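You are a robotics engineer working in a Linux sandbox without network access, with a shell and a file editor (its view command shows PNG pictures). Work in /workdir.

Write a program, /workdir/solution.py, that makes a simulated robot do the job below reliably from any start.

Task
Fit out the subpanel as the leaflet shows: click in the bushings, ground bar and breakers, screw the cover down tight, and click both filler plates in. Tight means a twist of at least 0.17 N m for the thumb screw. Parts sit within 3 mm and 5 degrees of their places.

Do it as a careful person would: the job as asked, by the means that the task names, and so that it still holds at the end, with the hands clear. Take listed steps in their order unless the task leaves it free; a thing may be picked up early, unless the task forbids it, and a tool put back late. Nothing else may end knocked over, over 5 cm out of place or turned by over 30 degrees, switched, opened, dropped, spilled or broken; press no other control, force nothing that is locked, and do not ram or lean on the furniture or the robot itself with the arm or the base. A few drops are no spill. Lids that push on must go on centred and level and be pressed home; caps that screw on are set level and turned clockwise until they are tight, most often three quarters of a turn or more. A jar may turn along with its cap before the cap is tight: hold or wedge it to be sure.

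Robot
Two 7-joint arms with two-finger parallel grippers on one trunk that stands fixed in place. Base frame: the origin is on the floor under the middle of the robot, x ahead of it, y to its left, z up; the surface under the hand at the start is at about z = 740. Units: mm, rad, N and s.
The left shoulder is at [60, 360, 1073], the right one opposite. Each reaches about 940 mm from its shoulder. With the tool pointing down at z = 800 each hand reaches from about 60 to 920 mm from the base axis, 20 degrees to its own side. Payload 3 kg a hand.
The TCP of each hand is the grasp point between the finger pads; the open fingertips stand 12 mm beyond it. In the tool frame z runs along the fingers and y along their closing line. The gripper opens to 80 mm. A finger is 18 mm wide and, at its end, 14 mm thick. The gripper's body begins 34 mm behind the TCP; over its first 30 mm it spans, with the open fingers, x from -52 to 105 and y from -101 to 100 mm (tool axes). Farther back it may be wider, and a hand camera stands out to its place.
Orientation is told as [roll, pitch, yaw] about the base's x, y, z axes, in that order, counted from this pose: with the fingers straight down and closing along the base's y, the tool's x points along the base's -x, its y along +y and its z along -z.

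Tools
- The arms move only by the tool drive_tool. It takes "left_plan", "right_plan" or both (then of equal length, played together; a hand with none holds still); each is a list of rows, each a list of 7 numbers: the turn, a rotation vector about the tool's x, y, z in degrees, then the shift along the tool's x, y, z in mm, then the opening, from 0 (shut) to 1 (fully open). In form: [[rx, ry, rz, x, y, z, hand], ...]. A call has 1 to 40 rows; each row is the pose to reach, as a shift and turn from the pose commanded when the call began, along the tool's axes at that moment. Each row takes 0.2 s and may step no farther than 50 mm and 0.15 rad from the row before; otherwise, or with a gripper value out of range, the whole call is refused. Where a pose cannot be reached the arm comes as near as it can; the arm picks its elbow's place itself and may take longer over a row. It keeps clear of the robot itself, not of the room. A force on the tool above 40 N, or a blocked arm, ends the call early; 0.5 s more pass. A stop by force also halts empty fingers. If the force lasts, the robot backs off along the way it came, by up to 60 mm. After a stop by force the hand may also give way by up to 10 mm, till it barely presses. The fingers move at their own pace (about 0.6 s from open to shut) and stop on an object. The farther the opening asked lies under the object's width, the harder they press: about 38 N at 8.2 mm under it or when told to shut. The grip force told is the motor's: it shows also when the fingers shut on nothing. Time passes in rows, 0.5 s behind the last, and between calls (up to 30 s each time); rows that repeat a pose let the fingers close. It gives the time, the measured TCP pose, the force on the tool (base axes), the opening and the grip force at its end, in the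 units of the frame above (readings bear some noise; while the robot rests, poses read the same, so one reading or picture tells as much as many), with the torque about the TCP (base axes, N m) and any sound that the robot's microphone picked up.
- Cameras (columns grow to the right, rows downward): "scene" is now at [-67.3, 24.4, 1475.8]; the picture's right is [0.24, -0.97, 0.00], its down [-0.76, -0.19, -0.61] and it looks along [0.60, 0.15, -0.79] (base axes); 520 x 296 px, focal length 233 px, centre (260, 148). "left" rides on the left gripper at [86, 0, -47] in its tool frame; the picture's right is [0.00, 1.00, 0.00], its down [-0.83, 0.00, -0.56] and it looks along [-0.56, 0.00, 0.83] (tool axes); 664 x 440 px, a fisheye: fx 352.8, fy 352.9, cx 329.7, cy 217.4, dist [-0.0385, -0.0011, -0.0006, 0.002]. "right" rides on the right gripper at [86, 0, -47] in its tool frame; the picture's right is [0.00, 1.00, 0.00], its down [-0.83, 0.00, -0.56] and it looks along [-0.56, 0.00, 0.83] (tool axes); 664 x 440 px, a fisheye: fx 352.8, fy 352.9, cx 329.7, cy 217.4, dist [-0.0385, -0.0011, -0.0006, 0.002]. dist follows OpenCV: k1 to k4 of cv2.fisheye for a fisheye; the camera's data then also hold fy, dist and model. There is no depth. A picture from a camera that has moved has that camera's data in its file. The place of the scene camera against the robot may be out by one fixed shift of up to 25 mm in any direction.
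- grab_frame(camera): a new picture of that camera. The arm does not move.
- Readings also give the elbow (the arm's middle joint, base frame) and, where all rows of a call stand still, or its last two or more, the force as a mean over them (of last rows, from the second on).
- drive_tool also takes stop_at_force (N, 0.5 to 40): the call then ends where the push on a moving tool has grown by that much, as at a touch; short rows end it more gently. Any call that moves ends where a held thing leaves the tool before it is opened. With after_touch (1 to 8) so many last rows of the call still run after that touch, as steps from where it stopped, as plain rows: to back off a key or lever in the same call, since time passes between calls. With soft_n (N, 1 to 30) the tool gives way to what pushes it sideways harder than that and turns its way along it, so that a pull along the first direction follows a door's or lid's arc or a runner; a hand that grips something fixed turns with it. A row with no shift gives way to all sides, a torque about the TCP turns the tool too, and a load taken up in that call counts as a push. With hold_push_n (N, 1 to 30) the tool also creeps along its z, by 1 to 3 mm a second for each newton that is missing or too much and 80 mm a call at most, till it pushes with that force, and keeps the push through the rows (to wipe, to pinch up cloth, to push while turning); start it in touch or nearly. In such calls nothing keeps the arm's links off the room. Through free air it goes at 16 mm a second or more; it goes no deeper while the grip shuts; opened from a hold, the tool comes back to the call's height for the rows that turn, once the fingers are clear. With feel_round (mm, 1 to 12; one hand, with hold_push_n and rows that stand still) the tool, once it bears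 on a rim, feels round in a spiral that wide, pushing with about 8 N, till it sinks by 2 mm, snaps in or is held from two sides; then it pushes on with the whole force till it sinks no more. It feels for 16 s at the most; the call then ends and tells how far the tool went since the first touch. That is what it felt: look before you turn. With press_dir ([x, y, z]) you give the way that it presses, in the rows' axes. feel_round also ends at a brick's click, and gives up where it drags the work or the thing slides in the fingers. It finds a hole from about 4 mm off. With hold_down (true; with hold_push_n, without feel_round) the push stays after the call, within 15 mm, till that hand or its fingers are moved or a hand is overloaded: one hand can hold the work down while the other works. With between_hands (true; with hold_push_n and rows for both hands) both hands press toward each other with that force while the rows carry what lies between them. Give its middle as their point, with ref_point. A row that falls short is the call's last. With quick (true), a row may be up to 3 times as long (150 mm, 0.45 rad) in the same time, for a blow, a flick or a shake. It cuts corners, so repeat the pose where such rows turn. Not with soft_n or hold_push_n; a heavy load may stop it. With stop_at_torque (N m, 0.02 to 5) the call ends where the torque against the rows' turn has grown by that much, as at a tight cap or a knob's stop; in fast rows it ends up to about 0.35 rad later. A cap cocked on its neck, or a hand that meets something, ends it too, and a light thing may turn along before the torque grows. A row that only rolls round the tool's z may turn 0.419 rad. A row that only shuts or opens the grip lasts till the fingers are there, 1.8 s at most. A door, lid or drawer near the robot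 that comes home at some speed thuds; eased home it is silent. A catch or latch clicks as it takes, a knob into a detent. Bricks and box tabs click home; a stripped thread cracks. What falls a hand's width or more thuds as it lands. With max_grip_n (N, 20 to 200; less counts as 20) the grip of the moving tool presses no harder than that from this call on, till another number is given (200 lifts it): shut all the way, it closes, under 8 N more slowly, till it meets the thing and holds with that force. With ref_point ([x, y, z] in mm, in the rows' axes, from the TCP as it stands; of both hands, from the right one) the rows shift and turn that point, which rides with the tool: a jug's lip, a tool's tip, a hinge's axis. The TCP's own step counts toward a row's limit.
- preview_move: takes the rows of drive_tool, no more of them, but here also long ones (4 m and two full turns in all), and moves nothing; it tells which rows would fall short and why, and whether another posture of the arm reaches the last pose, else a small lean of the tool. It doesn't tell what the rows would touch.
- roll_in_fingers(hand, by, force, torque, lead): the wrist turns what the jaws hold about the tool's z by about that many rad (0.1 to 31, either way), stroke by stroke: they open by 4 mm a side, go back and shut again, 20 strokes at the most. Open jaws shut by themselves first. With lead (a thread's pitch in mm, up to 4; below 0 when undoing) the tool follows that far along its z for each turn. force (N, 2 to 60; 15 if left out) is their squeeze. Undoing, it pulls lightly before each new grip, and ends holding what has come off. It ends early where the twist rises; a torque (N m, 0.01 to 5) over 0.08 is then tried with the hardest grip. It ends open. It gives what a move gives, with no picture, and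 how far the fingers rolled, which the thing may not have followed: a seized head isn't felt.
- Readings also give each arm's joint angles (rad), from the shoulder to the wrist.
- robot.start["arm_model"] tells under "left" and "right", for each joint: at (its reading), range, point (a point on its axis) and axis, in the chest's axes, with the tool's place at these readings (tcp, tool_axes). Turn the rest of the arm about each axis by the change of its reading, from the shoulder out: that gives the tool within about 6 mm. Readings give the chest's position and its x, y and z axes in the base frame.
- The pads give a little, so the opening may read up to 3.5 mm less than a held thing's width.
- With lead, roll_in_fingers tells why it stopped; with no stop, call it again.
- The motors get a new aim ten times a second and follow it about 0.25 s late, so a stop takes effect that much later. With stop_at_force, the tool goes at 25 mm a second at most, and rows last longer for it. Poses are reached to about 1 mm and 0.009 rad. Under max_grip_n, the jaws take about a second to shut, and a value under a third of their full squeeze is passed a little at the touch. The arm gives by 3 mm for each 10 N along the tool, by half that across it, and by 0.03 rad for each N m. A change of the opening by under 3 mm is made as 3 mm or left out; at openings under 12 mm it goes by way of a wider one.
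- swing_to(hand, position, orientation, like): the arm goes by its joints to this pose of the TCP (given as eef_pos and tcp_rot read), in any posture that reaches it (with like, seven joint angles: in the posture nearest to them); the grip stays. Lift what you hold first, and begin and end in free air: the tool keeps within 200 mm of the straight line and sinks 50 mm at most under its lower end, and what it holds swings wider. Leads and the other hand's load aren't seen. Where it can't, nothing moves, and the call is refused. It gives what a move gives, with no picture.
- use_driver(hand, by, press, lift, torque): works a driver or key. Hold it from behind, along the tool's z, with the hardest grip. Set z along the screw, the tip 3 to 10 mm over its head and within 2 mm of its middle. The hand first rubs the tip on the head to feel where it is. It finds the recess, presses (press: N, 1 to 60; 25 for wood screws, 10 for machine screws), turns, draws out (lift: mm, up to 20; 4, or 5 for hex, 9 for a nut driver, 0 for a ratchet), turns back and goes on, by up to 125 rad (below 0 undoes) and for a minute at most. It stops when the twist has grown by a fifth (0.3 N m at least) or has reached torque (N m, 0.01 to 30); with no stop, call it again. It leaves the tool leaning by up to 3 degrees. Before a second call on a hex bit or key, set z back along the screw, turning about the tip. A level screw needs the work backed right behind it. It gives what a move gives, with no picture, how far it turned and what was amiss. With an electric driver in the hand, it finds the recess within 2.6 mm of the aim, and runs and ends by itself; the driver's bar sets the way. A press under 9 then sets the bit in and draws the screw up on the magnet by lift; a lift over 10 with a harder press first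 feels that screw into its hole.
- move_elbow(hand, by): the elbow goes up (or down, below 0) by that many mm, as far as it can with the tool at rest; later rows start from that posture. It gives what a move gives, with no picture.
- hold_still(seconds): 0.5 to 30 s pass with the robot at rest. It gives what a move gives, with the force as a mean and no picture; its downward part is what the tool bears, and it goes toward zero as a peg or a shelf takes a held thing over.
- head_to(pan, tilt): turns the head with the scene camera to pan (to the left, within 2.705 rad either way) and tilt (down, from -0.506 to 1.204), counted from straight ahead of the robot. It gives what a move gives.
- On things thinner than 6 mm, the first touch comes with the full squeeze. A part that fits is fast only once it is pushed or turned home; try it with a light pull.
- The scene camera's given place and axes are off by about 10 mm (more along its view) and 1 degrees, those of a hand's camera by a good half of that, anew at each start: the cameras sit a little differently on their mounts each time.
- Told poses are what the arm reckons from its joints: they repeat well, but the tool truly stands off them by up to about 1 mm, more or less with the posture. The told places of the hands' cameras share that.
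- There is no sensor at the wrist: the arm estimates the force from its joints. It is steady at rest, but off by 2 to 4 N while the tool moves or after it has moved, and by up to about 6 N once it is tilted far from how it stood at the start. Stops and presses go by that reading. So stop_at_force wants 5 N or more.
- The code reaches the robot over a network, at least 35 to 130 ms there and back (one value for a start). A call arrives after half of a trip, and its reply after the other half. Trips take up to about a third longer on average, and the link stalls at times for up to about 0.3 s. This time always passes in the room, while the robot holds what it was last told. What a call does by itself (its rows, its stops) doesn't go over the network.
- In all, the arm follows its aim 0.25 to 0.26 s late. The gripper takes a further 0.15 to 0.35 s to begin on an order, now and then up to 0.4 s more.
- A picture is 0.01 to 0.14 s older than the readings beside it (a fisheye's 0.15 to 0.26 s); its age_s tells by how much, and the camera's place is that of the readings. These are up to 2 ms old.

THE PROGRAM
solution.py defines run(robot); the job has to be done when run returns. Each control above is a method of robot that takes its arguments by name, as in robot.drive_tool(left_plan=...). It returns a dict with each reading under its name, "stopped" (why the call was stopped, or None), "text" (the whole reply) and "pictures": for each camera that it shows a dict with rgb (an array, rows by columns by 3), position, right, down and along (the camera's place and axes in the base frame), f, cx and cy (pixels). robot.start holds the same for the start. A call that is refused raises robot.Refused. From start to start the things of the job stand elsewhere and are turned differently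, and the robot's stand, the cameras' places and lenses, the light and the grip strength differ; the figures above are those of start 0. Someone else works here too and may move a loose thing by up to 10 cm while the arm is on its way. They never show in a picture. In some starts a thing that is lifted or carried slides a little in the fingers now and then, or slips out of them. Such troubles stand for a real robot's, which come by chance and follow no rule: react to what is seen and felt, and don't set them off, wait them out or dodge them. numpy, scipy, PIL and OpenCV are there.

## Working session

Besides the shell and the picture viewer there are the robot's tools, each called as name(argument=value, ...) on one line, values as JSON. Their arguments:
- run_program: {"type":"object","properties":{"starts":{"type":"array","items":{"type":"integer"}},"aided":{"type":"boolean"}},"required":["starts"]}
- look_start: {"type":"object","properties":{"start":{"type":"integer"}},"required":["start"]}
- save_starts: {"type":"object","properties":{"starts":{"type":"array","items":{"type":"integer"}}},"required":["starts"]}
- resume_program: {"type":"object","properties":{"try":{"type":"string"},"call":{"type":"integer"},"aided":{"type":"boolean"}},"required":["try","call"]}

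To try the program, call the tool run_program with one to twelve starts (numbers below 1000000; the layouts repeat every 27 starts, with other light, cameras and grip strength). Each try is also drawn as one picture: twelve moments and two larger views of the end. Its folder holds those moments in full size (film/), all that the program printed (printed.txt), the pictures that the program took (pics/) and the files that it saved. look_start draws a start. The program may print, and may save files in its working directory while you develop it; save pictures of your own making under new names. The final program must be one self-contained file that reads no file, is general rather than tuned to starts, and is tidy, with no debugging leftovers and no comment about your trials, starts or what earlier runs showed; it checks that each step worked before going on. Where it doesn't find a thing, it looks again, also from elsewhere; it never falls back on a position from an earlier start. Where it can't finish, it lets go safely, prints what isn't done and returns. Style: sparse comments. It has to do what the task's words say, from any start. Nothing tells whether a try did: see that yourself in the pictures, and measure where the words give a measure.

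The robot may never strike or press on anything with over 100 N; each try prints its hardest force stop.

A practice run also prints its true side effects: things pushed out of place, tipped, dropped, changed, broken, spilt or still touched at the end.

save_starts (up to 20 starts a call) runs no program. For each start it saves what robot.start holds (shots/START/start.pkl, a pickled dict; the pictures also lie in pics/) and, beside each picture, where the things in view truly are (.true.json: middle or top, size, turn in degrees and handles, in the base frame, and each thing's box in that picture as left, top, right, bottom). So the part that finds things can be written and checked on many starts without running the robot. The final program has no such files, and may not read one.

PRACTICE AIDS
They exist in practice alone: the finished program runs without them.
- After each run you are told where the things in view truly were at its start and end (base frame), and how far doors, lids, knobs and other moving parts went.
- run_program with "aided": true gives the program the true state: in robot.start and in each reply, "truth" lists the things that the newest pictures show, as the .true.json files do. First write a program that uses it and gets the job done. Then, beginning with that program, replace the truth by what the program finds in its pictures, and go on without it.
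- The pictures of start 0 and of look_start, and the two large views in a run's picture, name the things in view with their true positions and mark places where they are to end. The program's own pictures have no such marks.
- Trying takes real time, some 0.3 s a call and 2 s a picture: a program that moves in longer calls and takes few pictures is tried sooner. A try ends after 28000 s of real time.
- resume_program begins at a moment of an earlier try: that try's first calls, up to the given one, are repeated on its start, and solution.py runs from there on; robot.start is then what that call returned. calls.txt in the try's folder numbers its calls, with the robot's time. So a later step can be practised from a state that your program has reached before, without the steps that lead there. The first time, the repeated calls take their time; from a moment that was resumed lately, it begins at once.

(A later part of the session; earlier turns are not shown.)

```bash
cd /workdir; cat src/g_job.py
```

```text
# ---------------------------------------------------------------- the job

def view_pose(x, y, height, heading, slant):
    """The tool pose that has the hand's camera at this place, looking that far off the vertical."""
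    return (shift(x, y, TABLE_Z + height) @ turn(Z, heading * DEG) @ turn(Y, (34.2 - slant) * DEG) @ pose(DOWN)
            @ shift(-CAMERA[:3, 3]))


CALIBRATION = {
    side: [(370 - 86 * np.cos(a * DEG), y - 86 * np.sin(a * DEG), 167, a, 34.2) for a in (-90, 0, 90, 180)]
    + [(370 + 50 * np.cos(a * DEG), y + 50 * np.sin(a * DEG), 240, a, 0) for a in (135, 45, -45, -135)]
    for side, y in (("left", 100), ("right", 30))}
OVERVIEW = {
    "left": [(570, 100, 330, -90, 5), (780, 80, 410, 180, 5), (820, 300, 410, 180, 0), (800, 520, 400, 180, 10),
             (600, 330, 330, 90, 10), (600, 620, 330, -90, 10), (330, 560, 330, 0, 20), (330, 320, 330, 0, 25)],
    "right": [(330, -80, 330, 30, 20), (570, -100, 330, 90, 10), (790, -90, 410, 180, 5), (850, -280, 410, 180, -5),
              (830, -500, 400, 180, 10), (600, -330, 330, -90, 5), (600, -580, 330, 90, 20), (330, -320, 330, 0, 25),
              (330, -560, 330, 20, 20)],
}
IN_THE_PADS = [1, 3, 5]     # a held thing can only turn about the closing line and slide along the pads


# How each part goes in: the height over its seat at which it is still free, the height under which it has
# entered, the places to try in the box's frame, and how far to feel round from each.
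Entry = collections.namedtuple("Entry", "free entered offsets spiral")
ENTRIES = {
    BUSHING: Entry(12, 3.8, [(0, 0), (0, -2)], 4),
    BAR: Entry(15, 6.5, [(0, 0), (1.4, 0), (-1.4, 0), (0, -1.5), (2.8, -0.7), (-2.8, -0.7),
                         (1.4, -1.5), (-1.4, -1.5)], 0),
    NARROW: Entry(18, 3.0, [(1.2, 0), (2.5, 0)], 3),
    WIDE: Entry(18, 3.0, [(0.8, 0), (2.5, 0)], 3),
    COVER: Entry(18, 2.0, [(0, 0), (-1, 1), (-1, -1)], 3),
    SCREW: Entry(15, 4.0, [(0, 0), (1, 1)], 4),
    FILLER: Entry(12, 3.0, [(0, 0), (1, 0)], 3),
}
# Where fingertips press each part home, and their gap. On a breaker one finger bears, clear of its controls.
TOPS = {
    BUSHING: (shift(0, 0, 23) @ turn(Z, np.pi / 2), 0),
    BAR: (shift(0, 2, 16) @ turn(Z, np.pi / 2), 0),
    NARROW: (shift(0, 9, 55.5), 31),
    WIDE: (shift(0, 9, 55.5), 31),
    FILLER: (shift(0, 0, 22.3), 0),
}
PATIENCE = 40       # steps in which one more part has to be fitted; troubles and searches count for more


class Job:
    def __init__(self, robot):
        self.robot, self.scene, self.groups, self.ear = robot, Scene(), seats(), Ear()
        self.arms = [Arm(robot, side, self.ear) for side in ("left", "right")]
        self.mishaps = (Trouble, robot.Refused, ValueError)
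        self.attempt = None     # the stop that is being tried
        self.banned = []        # sides and tool poses that have led to trouble
        self.unsure = []        # places to look at again
        self.searches = 0
        self.given_up = 0       # catches that would not take again

    def filled(self):
        return [seat for group in self.groups for seat in group if seat.done]

    def other(self, arm):
        return next(a for a in self.arms if a is not arm)

    def planner(self):
        return Planner(self.scene, self.arms, next((a.thing for a in self.arms if a.thing), None), banned=self.banned)

    # ------------------------------------------------------------ getting about

    def swing(self, arm, T, q):
        """Takes an arm to a pose and posture; where a swing is refused, it goes a part of the way straight."""
        tool_at = arm.kinematics.tool_at
        for attempt in range(7):
            way = self.planner().way(arm, q)
            if way is None:
                break
            if arm.thing and attempt == 0:
                way = way[-1:] if arm.carry(way) else []
                self.note("carry", None, None, len(way), arm.T)
            try:
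                for via in way:
                    arm.swing(T if via is way[-1] else tool_at(via), via)
            except self.robot.Refused:
                part = tool_at(arm.q + (via - arm.q) * min(1, 0.4 / np.abs(via - arm.q).max()))
                if not arm.go(part, 25) or apart(arm.T, part)[0] > 25:
                    break
            if np.all(np.array(apart(arm.T, T)) < (12, 0.1)):
                return
        raise Trouble(f"the {arm.side} arm finds no clear way")

    def park(self, arm):
        T = shift(300, 680 * arm.sign, 1080) @ pose(DOWN)
        if apart(arm.T, T)[0] > 30:
            self.swing(arm, T, arm.kinematics.solve(T)[0][0])

    def travel(self, arm, T, q):
        if np.any(np.array(apart(arm.T, T)) > (3, 0.03)):
            self.park(self.other(arm))
            self.swing(arm, T, q)

    def approach(self, stop):
        self.attempt = stop
        self.travel(stop.arm, stop.before, stop.q)

    def clear_off(self, arm):
        """Lifts a hand, with whatever it holds, well over the work."""
        height = np.clip(TABLE_Z + 170 - arm.T[2, 3], 0, HOVER)
        if height > 5 and self.draw_back(arm, min(25, height) * Z):
            arm.rise(height - min(25, height), 25)

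    def draw_back(self, arm, way):
        """Takes the hand off the work, edging toward the box's middle if it catches there."""
        goal, inward = shift(way) @ arm.T, unit((self.scene.box.middle - arm.T[:3, 3]) * (1, 1, 0))
        for k in range(4):
            if arm.go(shift(2 * k * inward) @ goal, 6, stop_at_force=12 + 4 * k):
                return True
            arm.go(shift(2 * inward - Z) @ arm.T)
        return False

    # ------------------------------------------------------------ looking

    def pictures_from(self, arm, places):
        views = []
        for T, q in places:
            try:
                self.travel(arm, T, q)
            except Trouble:
                continue
            views.append(arm.look())
        return views

    def survey(self):
        """Pictures of the whole table; the first round also shows how the cameras sit."""
        views = []
        for arm in self.arms:
            fresh = not arm.mount.any()
            poses = np.array([view_pose(*place) for place in CALIBRATION[arm.side] * fresh + OVERVIEW[arm.side]])
            postures, found = arm.kinematics.solve(poses)
            mine = self.pictures_from(arm, zip(poses[found], postures[found]))
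            if fresh:
                arm.calibrate(mine)
            views += mine
        if not self.scene.box and not self.scene.find_large(views):
            raise Trouble("the box or its cover is not to be seen")
        self.scene.find_parts(views)
        for place in self.scene.doubtful(views)[:6] + self.scene.suspects[:4]:
            if self.scene.lacking():
                self.look_round(place)

    def views_round(self, target):
        planner, views = Planner(self.scene, self.arms), []
        start = 2.4 * self.searches
        for arm in sorted(self.arms, key=lambda a: -a.sign * (target[1] - 20)):
            for radius, height in ((100, 270), (200, 330)):
                for a in start + np.arange(5) * 0.4 * np.pi:
                    eye = target + (radius * np.cos(a), radius * np.sin(a), height)
                    found = len(views) < 5 and planner.viewpoint(arm, eye, target)
                    views += self.pictures_from(arm, [found] if found else [])
            if len(views) >= 3:
                break
        return views

    def look_round(self, place):
        """Looks at a place from several sides and brings the scene up to date there."""
        views = self.views_round(np.r_[place[:2], TABLE_Z])
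        if views:
            self.scene.find_parts(views, place)
        self.note("look", None, None, self.scene.lacking(), shift(place))

    def search(self):
        self.searches += 1
        self.survey()

    # ------------------------------------------------------------ handling

    def grip(self, thing, stop, goal):
        arm = stop.arm
        error = inv(arm.T) @ goal
        arm.set_fingers(0)
        if not arm.holds(stop.width):
            self.note("miss", None, None, arm.gap, error)
            arm.set_fingers(stop.opening)
            raise Trouble(f"the {arm.side} hand did not get hold of the {thing.name}")
        slid = np.zeros(6)
        slid[IN_THE_PADS] = np.r_[rotvec(error), error[:3, 3]][IN_THE_PADS]
        arm.thing, arm.hold, arm.width, arm.dangling = thing, twist(slid) @ stop.hold, stop.width, False

    def release(self, arm, opening):
        arm.thing.T = arm.T @ arm.hold
        arm.thing = None
        arm.set_fingers(opening)

    def go_down_to(self, thing, stop):
        """Brings the fingers down beside a thing, by a last look from over it. Returns the tool's pose, or
        None if the look calls for a new plan."""
        arm, planned, name = stop.arm, thing.T, thing.name
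        self.approach(stop)
        arm.opening = stop.opening
        arm.go(stop.before)
        seen = self.scene.confirm(thing, [arm.look()])
        if seen is False:
            raise Trouble(f"the {name} is not where it was")
        self.note("pick", thing, thing.T, thing.share, inv(planned) @ thing.T)
        upright_and_round = thing.shape.round and abs(planned[2, 2]) > 0.9 and thing.T[2, 2] * planned[2, 2] > 0
        goal = (shift((thing.T - planned)[:3, 3]) if upright_and_round else thing.T @ inv(planned)) @ stop.T
        if thing.name != name or np.any(np.array(apart(goal, stop.T)) > (3.5, 0.08)):
            return None
        arm.go(raised(goal, 85), 25)
        if not arm.lower(goal) and (stop.end is None or apart(arm.T, goal)[0] > 6):
            self.note("met", None, None, arm.force, inv(goal) @ arm.T)
            raise Trouble(f"the {arm.side} hand met something on its way to the {name}")
        return goal

    def pick(self, thing, stop):
        goal = self.go_down_to(thing, stop)
        if goal is None:
            return False
        self.grip(thing, stop, goal)
        self.scene.loose.remove(thing)
        stop.arm.rise(15, 5)
        stop.arm.rise(HOVER - 15, 25)
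        if stop.arm.stopped:
            raise Trouble(f"the {thing.name} caught on something")
        return True

    def push(self, thing, stop):
        arm, way = stop.arm, (stop.end - stop.T)[:3, 3]
        if self.go_down_to(thing, stop) is None:
            return
        self.unsure.append(thing.middle + way)
        self.scene.loose.remove(thing)
        if arm.stopped:
            arm.rise(1.5)
        arm.go(shift(way) @ arm.T, 5, stop_at_force=10)
        self.note("pushed", None, None, arm.stopped, inv(stop.end) @ arm.T)
        arm.go(shift(-4 * unit(way)) @ arm.T)
        self.clear_off(arm)

    def put_down(self, stop):
        arm, thing = stop.arm, stop.arm.thing
        self.approach(stop)
        if arm.T[2, 3] > stop.T[2, 3] + 85:
            arm.go(raised(stop.T, 85), 25)
        if arm.T[2, 3] > stop.T[2, 3] + 14 and not arm.lower(raised(stop.T, 14)):
            if arm.T[2, 3] > stop.T[2, 3] + 30 and not arm.dangling or not arm.stopped:
                raise Trouble(f"the {thing.name} met something on its way down")
        else:
            arm.rise(-16, 1.5, stop_at_force=5)
        self.note("down", None, None, arm.T[2, 3] - stop.T[2, 3], inv(stop.T) @ arm.T)
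        self.release(arm, stop.opening)
        thing.T = thing.shape.settled(stop.T @ stop.hold, TABLE_Z)
        self.scene.loose.append(thing)
        if arm.T[2, 3] > stop.T[2, 3] + 5:
            self.unsure.append(thing.middle)
        arm.rise(30, 8)
        arm.rise(HOVER - 30)

    def pass_over(self, give, take):
        giver, taker, thing = give.arm, take.arm, give.arm.thing
        self.attempt = give
        self.travel(giver, give.T, give.q)
        giver.settle(give.T)
        self.swing(taker, take.before, take.q)
        taker.opening = take.opening
        goal = giver.T @ giver.hold @ inv(take.hold)
        try:
            taker.settle(goal @ shift(0, 0, -45))
            if not taker.lower(goal):
                raise Trouble("the hands met in passing")
            self.grip(thing, take, goal)
        except Trouble:
            taker.go(take.before, 15)
            self.park(taker)
            raise
        self.release(giver, give.opening)
        giver.step(shift(0, 0, -25), 8)
        giver.step(shift(0, 0, -75))
        self.park(giver)
        taker.step(shift(0, 0, -30), 10)

    # ------------------------------------------------------------ fitting

    def enter(self, arm, goal):
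        """Feels the held part into its seat. Those that are gripped deep enough are clicked in at once."""
        shape, axes = arm.thing.shape, self.scene.box.T[:3, :2]
        entry = ENTRIES[shape]
        beside = shift(axes @ (3 if shape in (NARROW, WIDE) else 0, 0)) @ goal
        arm.go(raised(beside, 80), 25)
        if not arm.lower(raised(beside, entry.free + 4)) and arm.T[2, 3] - goal[2, 3] > entry.free + 12:
            return False
        for offset in entry.offsets:
            arm.settle(shift(*(axes @ offset)[:2], max(entry.free, arm.T[2, 3] - goal[2, 3] - 2)) @ goal)
            arm.feel(arm.T[2, 3] - goal[2, 3] + 4)
            self.note("feel", arm.thing, None, arm.T[2, 3] - goal[2, 3], shift((arm.T - goal)[:3, 3] @ self.scene.box.T[:3, :3]))
            for _ in range(2 * bool(entry.spiral)):
                if arm.T[2, 3] - goal[2, 3] > entry.entered and not self.ear.clicked:
                    arm.feel_round(entry.spiral)
                    self.note("round", arm.thing, None, arm.T[2, 3] - goal[2, 3], shift((arm.T - goal)[:3, 3] @ self.scene.box.T[:3, :3]))
            height = arm.T[2, 3] - goal[2, 3]
            if shape in (NARROW, WIDE, FILLER):
                if height < 13 and self.press(arm) and arm.T[2, 3] - goal[2, 3] < 10:
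                    return True
            elif height < entry.entered:
                return shape is not SCREW or height > -0.6
            arm.go(raised(arm.T, max(goal[2, 3] + entry.free - arm.T[2, 3], 0) + 5), 5)
        return False

    def press(self, arm):
        """Pushes down, harder and harder, till something clicks. Returns whether it did."""
        for force in (12, 20, 28, 36):
            arm.rise(-force / 2.2 - 3, 1.5, stop_at_force=force)
            self.note("press", None, None, (force, self.ear.clicked), arm.T)
            if self.ear.clicked:
                break
        return self.ear.clicked

    def install(self, stop):
        arm, thing, seat = stop.arm, stop.arm.thing, stop.seat
        self.approach(stop)
        self.ear.clicked = False
        if not self.enter(arm, stop.T):
            raise Trouble(f"the {thing.name} does not go into {seat.place}")
        arm.rise(1.5)
        self.release(arm, stop.width + (3.5 if seat.shape is BUSHING else 6))
        felt = (thing.T - self.scene.box.T @ seat.home)[:3, 3] * (1, 1, 0) * (seat.shape is SCREW)
        thing.T = shift(felt) @ self.scene.box.T @ seat.home
        seat.tries, seat.thing, seat.done = 0, thing, self.ear.clicked and seat.shape in (NARROW, WIDE, FILLER, BUSHING)
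        self.scene.fitted.append(thing)
        self.draw_back(arm, -30 * arm.T[:3, 2] if seat.shape is BAR else 30 * Z)
        if seat.done or seat.shape in (BAR, SCREW):
            self.clear_off(arm)

    def touch(self, T, gap=0):
        """Lets the fingertips down on a place, closing along its y. Returns the arm and the height it feels."""
        stop = self.planner().above(np.array([T @ from_above(0, flip=flip) for flip in (0, 1)]))
        if not stop:
            raise Trouble("no hand reaches a part to press it")
        arm = stop.arm
        if np.abs(stop.q - arm.q).max() > 0.7 or np.linalg.norm((arm.T - stop.T)[:2, 3]) > 25:
            for each in self.arms:
                self.clear_off(each)
            self.approach(stop)
        arm.go(raised(stop.T, 50), 25)
        arm.set_fingers(gap)
        self.ear.clicked = False
        if arm.lower(raised(stop.T, 12)):
            arm.feel(18)
        self.note("touch", None, None, arm.T[2, 3] - stop.T[2, 3], arm.T)
        return arm, arm.T[2, 3] - stop.T[2, 3]

    def press_home(self, seat):
        """Presses on a part in its seat. Returns whether it clicked, or else lies as low as it should."""
        place, gap = TOPS[seat.shape]
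        arm, height = self.touch(seat.thing.T @ place, gap)
        top = arm.T[2, 3] - height
        if -3 < height < 9:
            self.press(arm)
        home = abs(arm.T[2, 3] - top) < (3 if self.ear.clicked or seat.done else 1)
        self.draw_back(arm, 25 * Z)
        self.clear_off(arm)
        return home

    def lies_flat(self, seat):
        for x, y in ((-120, -75), (-120, 75), (120, 75), (120, -75)):
            arm, height = self.touch(seat.thing.T @ shift(x, y, 10))
            self.clear_off(arm)
            if abs(height) > 3:
                return False
        return True

    def straddle(self, thing, poses, opening, rolling=False):
        """Lets open fingers down round a fitted thing, in one of these poses. Returns the arm."""
        stop = self.planner().above(thing.T @ np.array(poses), rolling)
        if not stop:
            raise Trouble(f"no hand reaches the {thing.name}")
        arm = stop.arm
        self.approach(stop)
        arm.opening = opening
        arm.go(raised(stop.T, 45), 25)
        arm.settle(raised(stop.T, 22))
        if not arm.lower(stop.T):
            self.clear_off(arm)
            raise Trouble(f"the fingers met the {thing.name}")
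        return arm

    def centre_cover(self):
        """Slides the cover to the ends of its play and halfway back; off centre, it would make the filler
        plates bear on the last breaker."""
        cover = next(seat.thing for seat in self.filled() if seat.shape is COVER)
        arm = self.straddle(cover, [T for T, _ in FITTING[COVER]], 23)
        arm.set_fingers(0)
        for way, back in ((-cover.T[:3, 1], 0.55), (-cover.T[:3, 0], 0.8)):
            for _ in range(2):
                arm.go(shift(5 * way) @ arm.T, 0.5, stop_at_force=6)
                self.note("end", None, None, arm.stopped is not None, inv(cover.T) @ arm.T @ pose(DOWN))
            end = arm.T[:3, 3] @ way
            for _ in range(14):
                if end - arm.T[:3, 3] @ way < back:
                    arm.go(shift(-0.3 * way) @ arm.T)
            self.note("middle", None, None, arm.force @ cover.T[:3, :3], inv(cover.T) @ arm.T @ pose(DOWN))
        arm.set_fingers(23)
        self.draw_back(arm, 25 * Z)
        self.clear_off(arm)

    def screw_down(self, seat):
        """Turns a screw that stands in its hole till it is tight. Returns whether it is."""
        if not any(each.shape is SCREW for each in self.filled()):
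            self.centre_cover()
        arm = self.straddle(seat.thing, SCREW.alike @ from_above(27), 38, rolling=True)
        for _ in range(4):
            arm.read(self.robot.roll_in_fingers(hand=arm.side, by=20, torque=0.22, lead=1.0))
            if arm.stopped:
                break
        tight = "torque" in (arm.stopped or "")
        self.note("roll", None, None, arm.stopped, arm.T)
        arm.set_fingers(0)
        tight &= arm.holds(24)
        arm.send([turn(Z, 0.03 * k) for k in range(1, 16)], stop_at_torque=0.35)
        self.note("twist", None, None, (arm.stopped, arm.gap, [l for l in arm.text.splitlines() if arm.side + "_wrist_torque" in l]), arm.T)
        arm.set_fingers(38)
        self.clear_off(arm)
        return tight

    def finish(self, seat):
        """Makes a part fast that has been set into its seat; one that won't is loose again."""
        seat.done = {SCREW: self.screw_down, COVER: self.lies_flat}.get(seat.shape, self.press_home)(seat)
        seat.tries = 0 if seat.done else seat.tries + 1
        if seat.tries > 1:
            thing, seat.thing = seat.thing, None
            self.scene.fitted.remove(thing)
            self.unsure.append(thing.middle)
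        if not seat.done:
            raise Trouble(f"the {seat.name} is not fast in {seat.place}")

    def unlatched(self):
        """How many of the parts that click in are not held by their catches just now."""
        return sum(seat.shape in TOPS for seat in self.filled()) - self.ear.caught - self.given_up

    def press_again(self):
        """Presses the parts in reach, beginning where a catch has let go, till every catch holds again."""
        covered = any(seat.shape is COVER for seat in self.filled())
        in_reach = [seat for seat in self.filled()
                    if seat.shape in (NARROW, WIDE, FILLER) or seat.shape in TOPS and not covered]
        waiting, heard = [], self.ear.last_pop
        for _ in range(3 * len(in_reach) + 6):
            if self.unlatched() <= 0:
                return
            if not waiting or heard is not self.ear.last_pop:
                heard = self.ear.last_pop
                place = self.scene.fitted[-1].middle if heard is None else heard
                waiting = sorted(in_reach, key=lambda seat: np.linalg.norm((seat.thing.middle - place)[:2]))
            self.finish(waiting.pop(0))
        self.given_up += max(self.unlatched(), 0)

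    # ------------------------------------------------------------ the order of work

    def advance(self, group):
        """Takes one part a step on its way into one of a group's free seats."""
        for banned, margin in ((self.banned, 1.0), (self.banned, 0.4), ([], 1.0), ([], 0.4)):
            choice = choose(self.scene, self.arms, group, banned, margin)
            if choice:
                self.banned = banned
                break
        else:
            self.unsure += [t.middle for t in self.scene.loose if t.name == group[0].name][:1]
            raise Trouble(f"no hand can get at a {group[0].name}")
        thing, stop, hindered = choice
        arm = stop.arm
        self.unsure.append(thing.middle)
        picked = self.pick(thing, stop) if stop.end is None else self.push(thing, stop)
        self.unsure.pop(0)
        if not picked:
            return
        planner = self.planner()
        if hindered:
            stop = planner.to_table(arm, arm.hold, arm.width, away=hindered.middle)
        else:
            stop = planner.onward(arm, arm.hold, arm.width, group)
        if isinstance(stop, tuple):
            self.pass_over(*stop)
            arm = self.other(arm)
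            stop = planner.onward(arm, arm.hold, arm.width, group, passed=True)
        if not stop:
            raise Trouble(f"there is nowhere to take the {thing.name}")
        (self.install if stop.seat else self.put_down)(stop)

    def mend(self):
        """Empties the hands and looks again wherever things may have moved."""
        for arm in self.arms:
            if arm.thing:
                stop = self.planner().nearest_place(arm)
                if not stop or stop.before is not arm.T:
                    self.clear_off(arm)
                stop = stop or self.planner().to_table(arm, arm.hold, arm.width)
                if not stop:
                    raise Trouble(f"there is nowhere to set the {arm.thing.name} down")
                self.put_down(stop)
                self.scene.loose.pop()
                self.unsure.append(stop.T[:3, 3])
        while self.unsure:
            for arm in self.arms:
                self.clear_off(arm)
            place = self.unsure[-1]
            self.unsure = [p for p in self.unsure if np.linalg.norm((p - place)[:2]) > 70]
            self.look_round(place)

    def step(self):
        """Does the next thing that the job needs. Returns False when there is nothing left to do."""
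        self.attempt = None
        self.mend()
        group = next(([s for s in group if not s.done] for group in self.groups if not all(s.done for s in group)), [])
        started = [seat for seat in group if seat.thing]
        if not self.scene.box:
            self.survey()
        elif started:
            self.finish(started[0])
        elif self.unlatched() > 0:
            self.press_again()
        elif not group:
            return False
        elif group[0].name in self.scene.lacking() and (
                self.searches < 2 or all(t.name != group[0].name for t in self.scene.loose)):
            self.search()
        else:
            self.advance(group)
        return True

    def run(self):
        best, patience = 0, PATIENCE
        while patience > 0:
            try:
                searches = self.searches
                if not self.step():
                    break
                patience -= 1 + 7 * (self.searches - searches)
            except Lost as lost:
                print(lost)
                lost.arm.take_stock()
                self.unsure.append(lost.arm.T[:3, 3])
                patience -= 1
            except self.mishaps as trouble:
                print(trouble)
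                if self.attempt:
                    self.banned = self.banned[-9:] + [(self.attempt.arm.side, self.attempt.T)]
                patience -= 3
            if len(self.filled()) > best:
                best, patience, self.searches, self.banned = best + 1, PATIENCE, 0, []
        self.withdraw()
        for seat in itertools.chain(*self.groups):
            if not seat.done:
                print(f"not done: {seat.name} in {seat.place}")
        if self.unlatched() + self.given_up > 0:
            print("not done: a part has come out of its catch and did not click back in")

    def withdraw(self):
        """Lets go of everything and takes the hands clear."""
        self.unsure = []
        for arm in self.arms * 2:
            try:
                if arm.thing:
                    self.mend()
                self.clear_off(arm)
                self.park(arm)
            except Lost:
                arm.thing = None
            except self.mishaps as trouble:
                print(trouble)


def run(robot):
    Job(robot).run()
```

```bash
cd /workdir; cat src/e_scene.py; sed -n 330,634p src/c_vision.py
```

```text
# ---------------------------------------------------------------- the scene

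class Relief:
    """Heights above the table, over a grid."""

    def __init__(self, grid, heights=None):
        self.grid = grid
        self.heights = np.zeros(grid.shape, np.float32) if heights is None else heights.astype(np.float32)

    def add(self, solids, T):
        for solid in solids:
            corners = (apply(T, solid.corners)[:, :2] - self.grid.low) / self.grid.cell
            low = np.clip(np.floor(corners.min(0)).astype(int), 0, self.grid.shape)
            high = np.clip(np.ceil(corners.max(0)).astype(int) + 1, 0, self.grid.shape)
            window = np.s_[low[0]:high[0], low[1]:high[1]]
            xy = np.moveaxis(np.mgrid[window], 0, -1) * self.grid.cell + self.grid.low
            enter, leave = solid.span(apply(inv(T), np.insert(xy, 2, TABLE_Z, axis=2)), T[2, :3])
            self.heights[window] = np.maximum(self.heights[window], np.where(enter < leave, leave, 0))
        return self

    def with_things(self, things):
        for thing in things:
            self.add([s for s in thing.shape.body if s.look != "hole"], thing.T)
        return self

    def on(self, grid):
        rows, columns = (np.rint(np.arange(n) * grid.cell / self.grid.cell).astype(int).clip(0, m - 1)
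                         for n, m in zip(grid.shape, self.grid.shape))
        return Relief(grid, self.heights[np.ix_(rows, columns)])

    def widened(self, margin, rise=0.7):
        n = 2 * int(np.ceil(margin / self.grid.cell)) + 1
        disc = np.hypot(*(np.indices((n, n)) - n // 2)) <= n / 2
        heights = np.where(self.heights > 0, self.heights + rise * margin, 0).astype(np.float32)
        return Relief(self.grid, cv2.dilate(heights, disc.astype(np.uint8)))

    def clearance(self, points):
        """How far the lowest of each set of points stands above the relief."""
        return (points[..., 2] - TABLE_Z - self.grid.read(self.heights, points)).min(-1)

    def under(self, poses, points):
        """The clearance of the points in each of many poses."""
        parts = np.array_split(poses, len(poses) * len(points) // 200000 + 1)
        return np.concatenate([self.clearance(apply(part, points)) for part in parts])


FINE, TABLE, COARSE = (Grid((190, -760), (1100, 860), cell) for cell in (1, 2, 4))
HOLDER = slab(101, 18, (0, 20))


def find_holder(views):
    """The wooden screw holder, which differs from the table only in being lighter."""
    grid = Grid(TABLE.low, (1000, 640), 4)
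    _, light = votes(views, grid.points(TABLE_Z + 20),
                     lambda view: (view.valid, view.looks["table"] & (view.image.sum(2) > 420)))
    cells = Grid((-120, -120), (120, 120), grid.cell).points(10)
    best, found = 0.45, None
    for yaw in np.arange(0, 180, 3) * DEG:
        depth = HOLDER.depth(apply(turn(Z, -yaw), cells))
        inside, rim = depth < 0, (depth > 3) & (depth < 14)
        scores = cv2.filter2D(light.astype(np.float32), -1, np.float32(inside / inside.sum() - rim / rim.sum()))
        if scores.max() > best:
            best = scores.max()
            found = shift(*grid.place(*np.unravel_index(scores.argmax(), scores.shape)), TABLE_Z) @ turn(Z, yaw)
    return found


class Scene:
    """What stands where: the box, the loose things, those already fitted, and other obstacles."""

    def __init__(self):
        self.box, self.loose, self.fitted, self.suspects = None, [], [], []
        self.fixed = Relief(TABLE, np.clip(2 * (TABLE.points(0)[..., 0] - 790), 75, 280))
        self.open = np.ones(TABLE.shape, bool)

    @property
    def things(self):
        return [self.box] * bool(self.box) + self.fitted + self.loose

    def find_large(self, views):
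        """Finds the box and the cover, and takes whatever else hides much of the table as an obstacle."""
        grid = Grid((230, -560), (950, 850), 5)
        found = detect(views, grid, [BOX, COVER], [], np.ones(grid.shape, bool))
        box, cover = (max((t for t in found if t.shape is shape), key=lambda t: t.share, default=None)
                      for shape in (BOX, COVER))
        if not box or not cover:
            return False
        self.box, self.loose = box, [cover]
        taken = taken_by([cover], views)
        box.T = max((box.T, box.T @ turn(Z, np.pi)), key=lambda T: fit(BOX, T, views_of(taken, box), reaches=(2,))[1])
        polish(box, views, [cover])
        _, bare, dark = votes(views, TABLE.points(TABLE_Z),
                              lambda view: (view.valid, view.looks["table"], view.looks["dark"]))
        hidden = (bare < 0.3) & (Relief(TABLE).with_things(self.things).heights == 0)
        large = cv2.morphologyEx(np.pad(hidden, 20, mode="edge").astype(np.uint8), cv2.MORPH_OPEN, np.ones((55, 55)))
        large = large[20:-20, 20:-20] > 0
        large |= grow(large, 14) & grow(grow(hidden & (dark < 0.5), -3), 3)
        self.open = ~grow(large, 3) & (np.hypot(*(np.abs(TABLE.points(0)[..., :2]) - (60, 360)).T).T < 930)
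        # The leaflet leans back from its front edge; other things at the back are no taller than a carton.
        front = cv2.morphologyEx(large.astype(np.uint8), cv2.MORPH_OPEN, np.ones((1, 150))) > 0
        behind = np.cumsum(large, axis=0) * TABLE.cell
        sloping = (front & (behind < 50)).any(0)
        self.fixed = Relief(TABLE, large * np.clip(2 * behind + 12, np.where(sloping, 0, 95),
                                                   np.where(sloping, 280, 110)))
        holder = find_holder(views)
        if holder is not None:
            self.fixed.add([HOLDER], holder)
        return True

    def backed(self, views, things, look):
        """The views with the cover, the open box and the breakers as ground for things of a look to stand out from."""
        covered = any(t.shape is COVER for t in self.fitted)
        for ground in things:
            if ground.shape is COVER or ground.shape in (BOX, NARROW, WIDE) and look == "pale" and not covered:
                views = [view.against(ground, things, look) for view in views]
        return views

    def confirm(self, thing, views, aside=False):
        """Fits a thing to new views. Returns whether they bear it out, or None if they hardly show it."""
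        others = [t for t in self.things if t is not thing]
        if any(t.bears(thing) for t in others):
            views = self.backed(views, others, thing.shape.look)
        seen_in = views_of(taken_by(others, views), thing)
        if not seen_in:
            return None
        T, share = fit(thing.shape, thing.T, seen_in, reaches=(6, 4, 2.5, 1.5))
        _, new, bare = agreement(thing.shape, T, seen_in)
        if share < 0.45 or new < (0.45 if share < 0.8 else 0.1) or bare > 0.13:
            return None if aside and bare < 0.1 else False
        thing.T, thing.share = T, max(share, 0.51)
        inspect(thing, seen_in)
        return True

    def find_parts(self, views, centre=None, radius=170):
        """Checks the loose things and looks for those that lack, everywhere or round a place."""
        low, high = np.array((210, -700)), np.array((1010, 700))
        if centre is not None:
            low, high = np.maximum(low, centre[:2] - radius), np.minimum(high, centre[:2] + radius)
        for thing in list(self.loose):
            if np.all((low < thing.middle[:2]) & (thing.middle[:2] < high)):
                aside = centre is not None and np.linalg.norm((thing.middle - centre)[:2]) > 110
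                if thing.share <= 0.5 or self.confirm(thing, views, aside) is False:
                    self.loose.remove(thing)
        lacking = self.lacking()
        if COVER.name in lacking:
            grid = Grid(low - 100, high + 150, 5)
            self.loose += detect(views, grid, [COVER], self.things, np.ones(grid.shape, bool))[:1]
        if lacking:
            grid = Grid(low, high, 2)
            self.loose += detect(views, grid, PARTS, self.things, TABLE.read(self.open, grid.points(0)))
        for name, count in NEEDED.items():
            alike = sorted((t for t in self.things if t.name == name), key=lambda t: (t in self.loose, -t.share))
            for thing in alike[count:]:
                thing.share = min(thing.share, 0.5)
        self.suspects = []
        for shape in PARTS:
            if any(SHAPES[name] is shape for name in self.lacking()):
                self.find_stray(views, Grid(low, high, 3), shape, centre is not None)
        if not self.lacking():
            self.loose = [t for t in self.loose if t.share > 0.5]

    def find_stray(self, views, grid, shape, near):
        """Notes where a part may lie that is not flat on the table; in near views, looks for its pose."""
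        sure = [t for t in self.things if t.share > 0.5]
        taken, ground = taken_by(sure, self.backed(views, sure, shape.look)), self.fixed.on(FINE).with_things(sure)
        places = stray_places(taken, grid, shape, TABLE.read(self.open, grid.points(0)), ground)
        self.suspects += places
        stray = near and detect_stray(taken, places, shape, ground)
        if stray:
            rivals = [t for t in self.loose if t.share <= 0.5 and t.overlaps(stray)]
            if all(t.share < stray.share for t in rivals):
                self.loose = [t for t in self.loose if t not in rivals] + [stray]

    def lacking(self):
        """The names of the parts that are neither fitted nor found."""
        have = collections.Counter(t.name for t in self.things if t.share > 0.5)
        return list((NEEDED - have).elements())

    def doubtful(self, views):
        """Places that want a closer look: poor fits, and table that no view has shown and no thing explains."""
        _, bare = votes(views, TABLE.points(TABLE_Z + 6), lambda view: (view.valid, view.looks["table"]))
        sure = [t for t in self.things if t.share > 0.5]
        explained = Relief(TABLE).with_things(sure).widened(2).heights > 0
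        hidden = grow(grow((bare < 0.25) & grow(self.open, -8) & ~explained, -2), 2)
        hidden[:25], hidden[-50:], hidden[:, :60], hidden[:, -90:] = False, False, False, False
        labels, count = ndimage.label(hidden)
        blobs = sorted((TABLE.points(TABLE_Z)[labels == k + 1] for k in range(count)), key=len, reverse=True)
        return [t.middle for t in self.loose if t.share <= 0.5] + [b.mean(0) for b in blobs if len(b) > 25]


BREAKERS = [("orange", WIDE, (0, 1)), ("green", WIDE, (2, 3)), ("red", NARROW, (4,)), ("yellow", NARROW, (5,)),
            ("blue", NARROW, (6,)), ("red", NARROW, (7,)), ("yellow", NARROW, (8,)), ("blue", NARROW, (9,))]
KIT = ([(f"{colour} {shape.name}", shape) for colour, shape, _ in BREAKERS]
       + [(shape.name, shape) for shape in [BUSHING, SCREW] * 4 + [BAR, COVER] + [FILLER] * 2])
SHAPES, NEEDED = dict(KIT), collections.Counter(name for name, _ in KIT)
    """For each view, the pixels that the things take up."""
    taken = {view: np.zeros(view.valid.shape, bool) for view in views}
    for view, thing in itertools.product(views, things):
        way = thing.middle - view.eye
        if way @ view.T[:3, 2] > 0.2 * np.linalg.norm(way):
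            taken[view] |= view.cover(thing.shape.solids, thing.T)
    return {view: grow(mask, 2) & ~view.plain for view, mask in taken.items()}


def views_of(taken, thing, most=7):
    """The nearest of the views that look down on a thing and have much of it clear."""
    points, merit = apply(thing.T, thing.shape.skin[::5]), {}
    for view, other in taken.items():
        way = view.eye - thing.middle
        if np.hypot(*way[:2]) < 1.5 * way[2]:
            clear = sample((view.valid & ~other).view(np.uint8), view.project(points)).mean()
            if clear > 0.3:
                merit[view] = clear / np.linalg.norm(way)
    return {view: taken[view] for view in sorted(merit, key=merit.get, reverse=True)[:most]}


def badge_score(shape, T, taken):
    """How strongly the views show the badge's colour where this pose puts it, and on how much ground."""
    points, facing, measure = shape.badge
    total = weights = 1e-9
    for view, other in taken.items():
        eye, pixels = apply(inv(T), view.eye), view.project(apply(T, points))
        weight = (sample((view.valid & ~other).view(np.uint8), pixels) > 0) * (300 / np.linalg.norm(eye)) ** 2
        weight *= ~hidden_by([s for s in shape.solids if s.look != "grey"], eye, points)
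        if facing is not None:
            weight *= np.clip(unit(eye - points) @ facing - 0.15, 0, 1)
        total, weights = total + weight @ measure(sample(view.image, pixels)), weights + weight.sum()
    return total / weights, weights / len(points)


def toggle_colour(thing, views):
    """The name of a breaker's toggle colour, or None if too little of it shows."""
    toggle = [s for s in thing.shape.solids if s.look == "toggle"]
    pixels = np.vstack([view.image[view.cover(toggle, thing.T) & grow(view.looks["toggle"], -1)] for view in views])
    if len(pixels) < 8:
        return None
    r, g, b = np.median(pixels / pixels.sum(1, keepdims=True), axis=0)
    if b > max(r, g):
        return "blue"
    if g > 1.15 * r:
        return "green"
    if thing.shape is WIDE:
        return "orange"
    return "red" if g - b < 0.35 * (r - b) else "yellow"


def inspect(thing, taken):
    """Settles what an outline leaves open: which way round a thing lies, and a breaker's colour."""
    shape = thing.shape
    if shape.round and abs(thing.T[2, 2]) < 0.9:
        thing.T = thing.T @ turn(Z, -np.arctan2(thing.T[2, 0], thing.T[2, 1]))
    foot = apply(thing.T, shape.corners)[:, 2].min()
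    for flip in shape.flips:
        other = shape.settled(thing.T @ flip, foot)
        if abs(other[2, 3] - (thing.T @ flip)[2, 3]) < 2.5:
            (now, ground), (then, other_ground) = (badge_score(shape, T, taken) for T in (thing.T, other))
            if other_ground > 0.05 and then > (now + 0.02 if ground > 0.05 else 0.2):
                thing.T = other
            elif ground > 0.05 > other_ground and now < 0.05 and shape is BAR:
                thing.T = other
    if shape in (NARROW, WIDE):
        thing.colour = toggle_colour(thing, taken) or thing.colour


# ---------------------------------------------------------------- finding things

def votes(views, points, masks):
    """For points in space: the weight of the views that show them (first mask), and the share with each
    further mask set."""
    sums = 0
    for view in views:
        way = view.eye - points
        steep = np.hypot(way[..., 0], way[..., 1]) < 1.5 * way[..., 2]
        layers = np.dstack(masks(view)).astype(np.float32)
        weight = steep * 300 / np.linalg.norm(way, axis=-1)
        sums = sums + sample(layers * layers[..., :1], view.project(points)) * weight[..., None]
    return sums[..., 0], *np.moveaxis(sums[..., 1:] / (sums[..., :1] + 0.2), -1, 0)


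LEVELS = {"dark": (4, 13, 25, 45), "grey": (4, 13, 25, 45), "pale": (5, 9.5, 13.5, 21)}


@functools.lru_cache(None)
def templates(shape, cell):
    """For each way of resting: the poses at the origin, their sections at the levels, and the same with a rim."""
    n = int(shape.radius / cell) + 4
    cells = np.stack([Grid((-n * cell,) * 2, (n * cell,) * 2, cell).points(z) for z in LEVELS[shape.look]], axis=2)
    sets = []
    for rest in shape.rests:
        points = apply(inv(rest), cells)
        depth = shape.depth(points)
        inside = (depth < 0).astype(np.float32)
        for solid in shape.solids:
            if solid.look in ("toggle", "hole"):
                inside[solid.depth(points) < 0.5] = 0
        rimmed = inside - np.float32(0.25) * ((depth > 0.7 * cell) & (depth < 2.2 * cell))
        yaws = np.arange(0, 360, 360 if shape.round and abs(rest[2, 2]) > 0.9 else 10 if shape.radius < 55 else 5)
        warps = [cv2.getRotationMatrix2D((n, n), float(yaw), 1) for yaw in yaws]
        sets.append(([turn(Z, yaw * DEG) @ rest for yaw in yaws],
                     *([cv2.warpAffine(layers, M, (2 * n + 1,) * 2) for M in warps] for layers in (inside, rimmed))))
    return n, sets


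def candidates(shape, evidence, grid, window):
    """Resting poses, within a window of the grid, in which the shape fills what the views leave uncarved."""
    n, sets = templates(shape, grid.cell)
    rows, columns = window
    crop = np.pad(evidence, ((n, n), (n, n), (0, 0)))[rows.start:rows.stop + 2 * n, columns.start:columns.stop + 2 * n]
    found = []
    for poses, insides, rimmed in sets:
        volume = insides[0].sum()
        if evidence[window].clip(0).sum() < 0.3 * volume:
            continue
        scores = np.array([cv2.matchTemplate(crop, kernel, cv2.TM_CCORR) for kernel in rimmed])
        least = (0.2 if shape is BAR else 0.4) * volume
        tops = (scores == ndimage.maximum_filter(scores, (5, 7, 7), mode="wrap")) & (scores > least)
        for k, i, j in np.argwhere(tops):
            if (crop[i:i + 2 * n + 1, j:j + 2 * n + 1] * insides[k]).sum() > 0.4 * least:
                T = shift(*grid.place(rows.start + i, columns.start + j), TABLE_Z) @ poses[k]
                found.append((scores[k, i, j], Thing(shape, T)))
    return found


def detect(views, grid, shapes, known, allowed):
    """The things of these shapes that rest on the grid's part of the table, besides the known ones."""
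    taken = taken_by(known, views)
    options, things = [], []
    for look in sorted({shape.look for shape in shapes}):
        layers = []
        for z in LEVELS[look]:
            _, bare, alike = votes(views, grid.points(TABLE_Z + z),
                                   lambda view: (view.valid & ~taken[view], view.looks["table"], view.looks[look]))
            carved = (1.5 if look == "pale" else 3) * np.clip(2.5 * bare - 0.15, 0, 1)
            layers.append(np.minimum(1, 2.2 * alike) * allowed - carved)
        evidence = np.dstack(layers).astype(np.float32)
        blobs = ndimage.label(grow(grow(evidence[..., :3].max(2) > 0.45, -1), 4))[0]
        for window, shape in itertools.product(ndimage.find_objects(blobs), shapes):
            options += candidates(shape, evidence, grid, window) if shape.look == look else []
    options.sort(key=lambda option: -option[0])

    def accept(thing):
        if agreement(thing.shape, thing.T, views_of(taken, thing))[1] > 0.45:
            if not any(thing.overlaps(other) for other in known + things):
                things.append(thing)
                for view, mask in taken_by([thing], views).items():
                    taken[view] |= mask
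                options[:] = [c for c in options if thing.depth(c[1].middle) > 0]

    doubtful = []
    while options:
        top, first = options[0]
        rivals = [c for c in options if c[0] > 0.45 * top
                  and np.linalg.norm((c[1].middle - first.middle)[:2]) < 0.6 * first.shape.radius][:16]
        options[:] = [c for c in options if c not in rivals]
        seen_in, merits = views_of(taken, first), {}
        for _, thing in rivals if len(seen_in) > 1 else ():
            if agreement(thing.shape, thing.T, dict(list(seen_in.items())[:3]))[1] < 0.3:
                continue
            thing.T, thing.share = fit(thing.shape, thing.T, seen_in, reaches=(2.5 * grid.cell, 1.5 * grid.cell, 1.5))
            gain, new, bare = agreement(thing.shape, thing.T, seen_in)
            if thing.share > 0.33 and new > 0.45 and bare < 0.17 and grid.read(allowed, thing.middle):
                if not any(thing.overlaps(other) for other in known + things):
                    merits[thing] = gain * thing.share ** 1.5
        if merits and max(merits, key=merits.get).share > 0.5:
            accept(max(merits, key=merits.get))
        else:
            doubtful += merits
    for thing in sorted(doubtful, key=lambda t: -t.share - t.shape.radius / 300):
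        accept(thing)
    for thing in things:
        polish(thing, views, known + things)
    return things


def best_poses(shape, centre, rate, random, scales=(1, 0.8, 0.6, 0.4, 0.3, 0.2, 0)):
    """A few unlike poses near a place, at any tilt, that have the lowest rates."""
    telling, unlike = (shape.corners * Z, 0.9) if shape.round else (shape.corners, 0.3)
    poses = np.array([shift(centre + random.normal(0, 0.2 * shape.radius, 3)) @ pose(R) @ shift(-shape.middle)
                      for R in Rotation.random(1500, rng=random).as_matrix()])
    for scale, count in itertools.zip_longest(scales, (60, 40, 25, 16, 12, 10), fillvalue=8):
        best = []
        for T in poses[np.argsort(rate(poses))]:
            if len(best) < count and all(np.abs(apply(T - U, telling)).max() > unlike * shape.radius for U in best):
                best.append(T)
        poses = np.array([about(apply(T, shape.middle), twist(step)) @ T for T in best for step in scale * np.vstack(
            [np.zeros(6), random.normal(0, [0.25] * 3 + [0.2 * shape.radius] * 3, (600 // count, 6))])])
    return best


def stray_poses(shape, taken, centre, ground):
    """Poses at any tilt in which a shape, lying on the ground's relief, fills what the views leave unexplained."""
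    random, clues = np.random.default_rng(0), []
    edges = random.permutation(np.vstack([s.edges[:, 0] for s in shape.solids if s.look not in ("hole", "grey")]))[:160]
    toggle = [np.vstack([s.skin(6), shape.badge[0]]) for s in shape.solids if s.look == "toggle"]
    for view, other in taken.items():
        size = np.linalg.norm(view.eye - centre) / view.focal[0]
        slopes = np.gradient(cv2.GaussianBlur(view.image @ toward_table(shape), (0, 0), 1.2))
        rim = cv2.Canny(*(np.int16(100 * slope) for slope in slopes[::-1]), 120, 240, L2gradient=True) > 0
        rim &= grow(view.looks[shape.look], 2) & view.valid & ~other & ~grow(view.looks["toggle"], 5)
        for mask, points, count in ((rim, edges, 30),
                                    *((grow(view.looks["toggle"] & ~other, -1), t, 10) for t in toggle)):
            pixels = np.argwhere(mask)[:, ::-1]
            pixels = pixels[np.linalg.norm(pixels - view.project(centre), axis=1) * size < 1.4 * shape.radius + 10]
            clues += [(view, size, points, random.permutation(pixels)[:count])] * (len(pixels) > 5)
    if len(clues) < 3:
        return []
    beyond = {view: ndimage.distance_transform_edt(view.looks["bare"]).astype(np.float32) for view in taken}
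    limit = 0.3 * shape.radius

    def rate(poses):
        poses[:, 2, 3] -= ground.clearance(apply(poses, np.vstack([shape.corners, edges])))
        cost = 0
        for view, size, points, pixels in clues:
            drawn = view.project(apply(poses, points))
            missed = np.abs(flat(drawn)[:, :, None] - flat(pixels)).min(1)
            cost += (missed * size).clip(0, limit).sum(1) / 30
            if points is edges:
                cost += 4 * (sample(beyond[view], drawn) * size).clip(0, limit).mean(1)
        return cost

    return best_poses(shape, centre, rate, random)


def stray_places(taken, grid, shape, allowed, ground):
    """Up to two places on the ground's relief where the views show a shape's look, and no thing explains it."""
    floor = ndimage.gaussian_filter(ground.grid.read(ground.heights, grid.points(0)), 1.5)
    points = grid.points(TABLE_Z) + (floor + min(0.4 * shape.radius, 15))[..., None] * Z
    _, bare, alike = votes(taken, points,
                           lambda view: (view.valid, view.looks["table"], view.looks[shape.look] & ~taken[view]))
    evidence, places = ndimage.gaussian_filter((alike - bare).clip(0) * allowed, 0.3 * shape.radius / grid.cell), []
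    while len(places) < 2 and evidence.max() > 0.06:
        places.append(points[np.unravel_index(evidence.argmax(), grid.shape)])
        evidence[np.linalg.norm((points - places[-1])[..., :2], axis=2) < 1.5 * shape.radius] = 0
    return places


def laid_flat(shape, T, ground):
    """The pose nearest to this one in which a shape rests level on the ground's relief."""
    ups = np.vstack([(rest @ shape.alike)[:, 2, :3] for rest in shape.rests]) @ T[:3, :3].T
    T = about(apply(T, shape.middle), pose(Rotation.align_vectors(Z, ups[ups[:, 2].argmax()])[0].as_matrix())) @ T
    return raised(T, -ground.clearance(apply(T, shape.skin)))


def detect_stray(taken, places, shape, ground):
    """A thing of this shape that leans, or lies on something, at one of the places; or None."""
    merits = {}
    for centre in places:
        seen_in = views_of(taken, Thing(shape, shift(centre - shape.middle)))
        for T in stray_poses(shape, seen_in, centre, ground) if len(seen_in) > 2 else ():
            free = fit(shape, T, seen_in, FREE, (5, 4, 3, 2, 1.5))
            level = fit(shape, laid_flat(shape, free[0], ground), seen_in, reaches=(4, 2.5, 1.5))
            for (T, share), favour in ((free, 1), (level, 1.15)):
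                gain, new, bare = agreement(shape, T, seen_in)
                if share > 0.35 and new > 0.5 and bare < 0.1 and ground.clearance(apply(T, shape.skin)) > -8:
                    merits[Thing(shape, T, share=share)] = favour * gain * share ** 1.5
    thing = max(merits, key=merits.get, default=None)
    if thing:
        inspect(thing, views_of(taken, thing))
    return thing


def detect_shaded(taken, places, shape, ground):
    """A pale thing at one of the places down in the box, where only faces that look up are lit; or None."""
    points, normals, solid = shape.surface
    pale = {view: cv2.GaussianBlur(np.float32((2 * view.looks["pale"] - 1) * (view.valid & ~other)), (0, 0), 1)
            for view, other in taken.items()}

    def match(poses):
        """How much of the lit faces the views show pale and of the bore dark, and how much they could."""
        at, facing = apply(poses, points), normals @ poses[:, :3, :3].swapaxes(1, 2)
        lit = np.where(solid, np.clip(1.6 * facing[..., 2] + 0.15, 0, 1), -1)
        shown = [lit * (unit(view.eye - at) * facing).sum(2).clip(0) * sample(image, view.project(at))
                 for view, image in pale.items()]
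        return np.mean(shown, axis=(0, 2)), np.abs(shown).mean((0, 2))

    def rate(poses):
        gap = ground.clearance(apply(poses, points))
        poses[:, 2, 3] += gap.clip(-7, 1) - gap
        return -match(poses)[0]

    poses = np.array([best_poses(shape, centre, rate, np.random.default_rng(0),
                                 (1, 0.8, 0.6, 0.4, 0.3, 0.2, 0.15, 0.1, 0))[0] for centre in places])
    score, most = match(poses)
    k = score.argmax()
    return poses[k], score[k], most[k]


def polish(thing, views, things):
    """Fits a thing again among its neighbours, and lets it lean or stand higher if the views insist."""
    near = [t for t in things if t is not thing and np.linalg.norm(t.middle - thing.middle) < t.shape.radius + 150]
    seen_in = views_of(taken_by(near, views), thing)
    if not seen_in:
        return
    thing.T, thing.share = fit(thing.shape, thing.T, seen_in, reaches=(3, 1.5))
    if thing.shape in PARTS and thing.share < 0.85:
        T, share = fit(thing.shape, thing.T, seen_in, FREE, (5, 4, 3, 2, 1.5))
        moved = apply(T, thing.shape.corners)[:, 2] - apply(thing.T, thing.shape.corners)[:, 2]
        if share > thing.share + 0.12 and moved.max() > 2.5 and moved.min() > -2.5:
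            thing.T, thing.share = T, share
    inspect(thing, seen_in)
```

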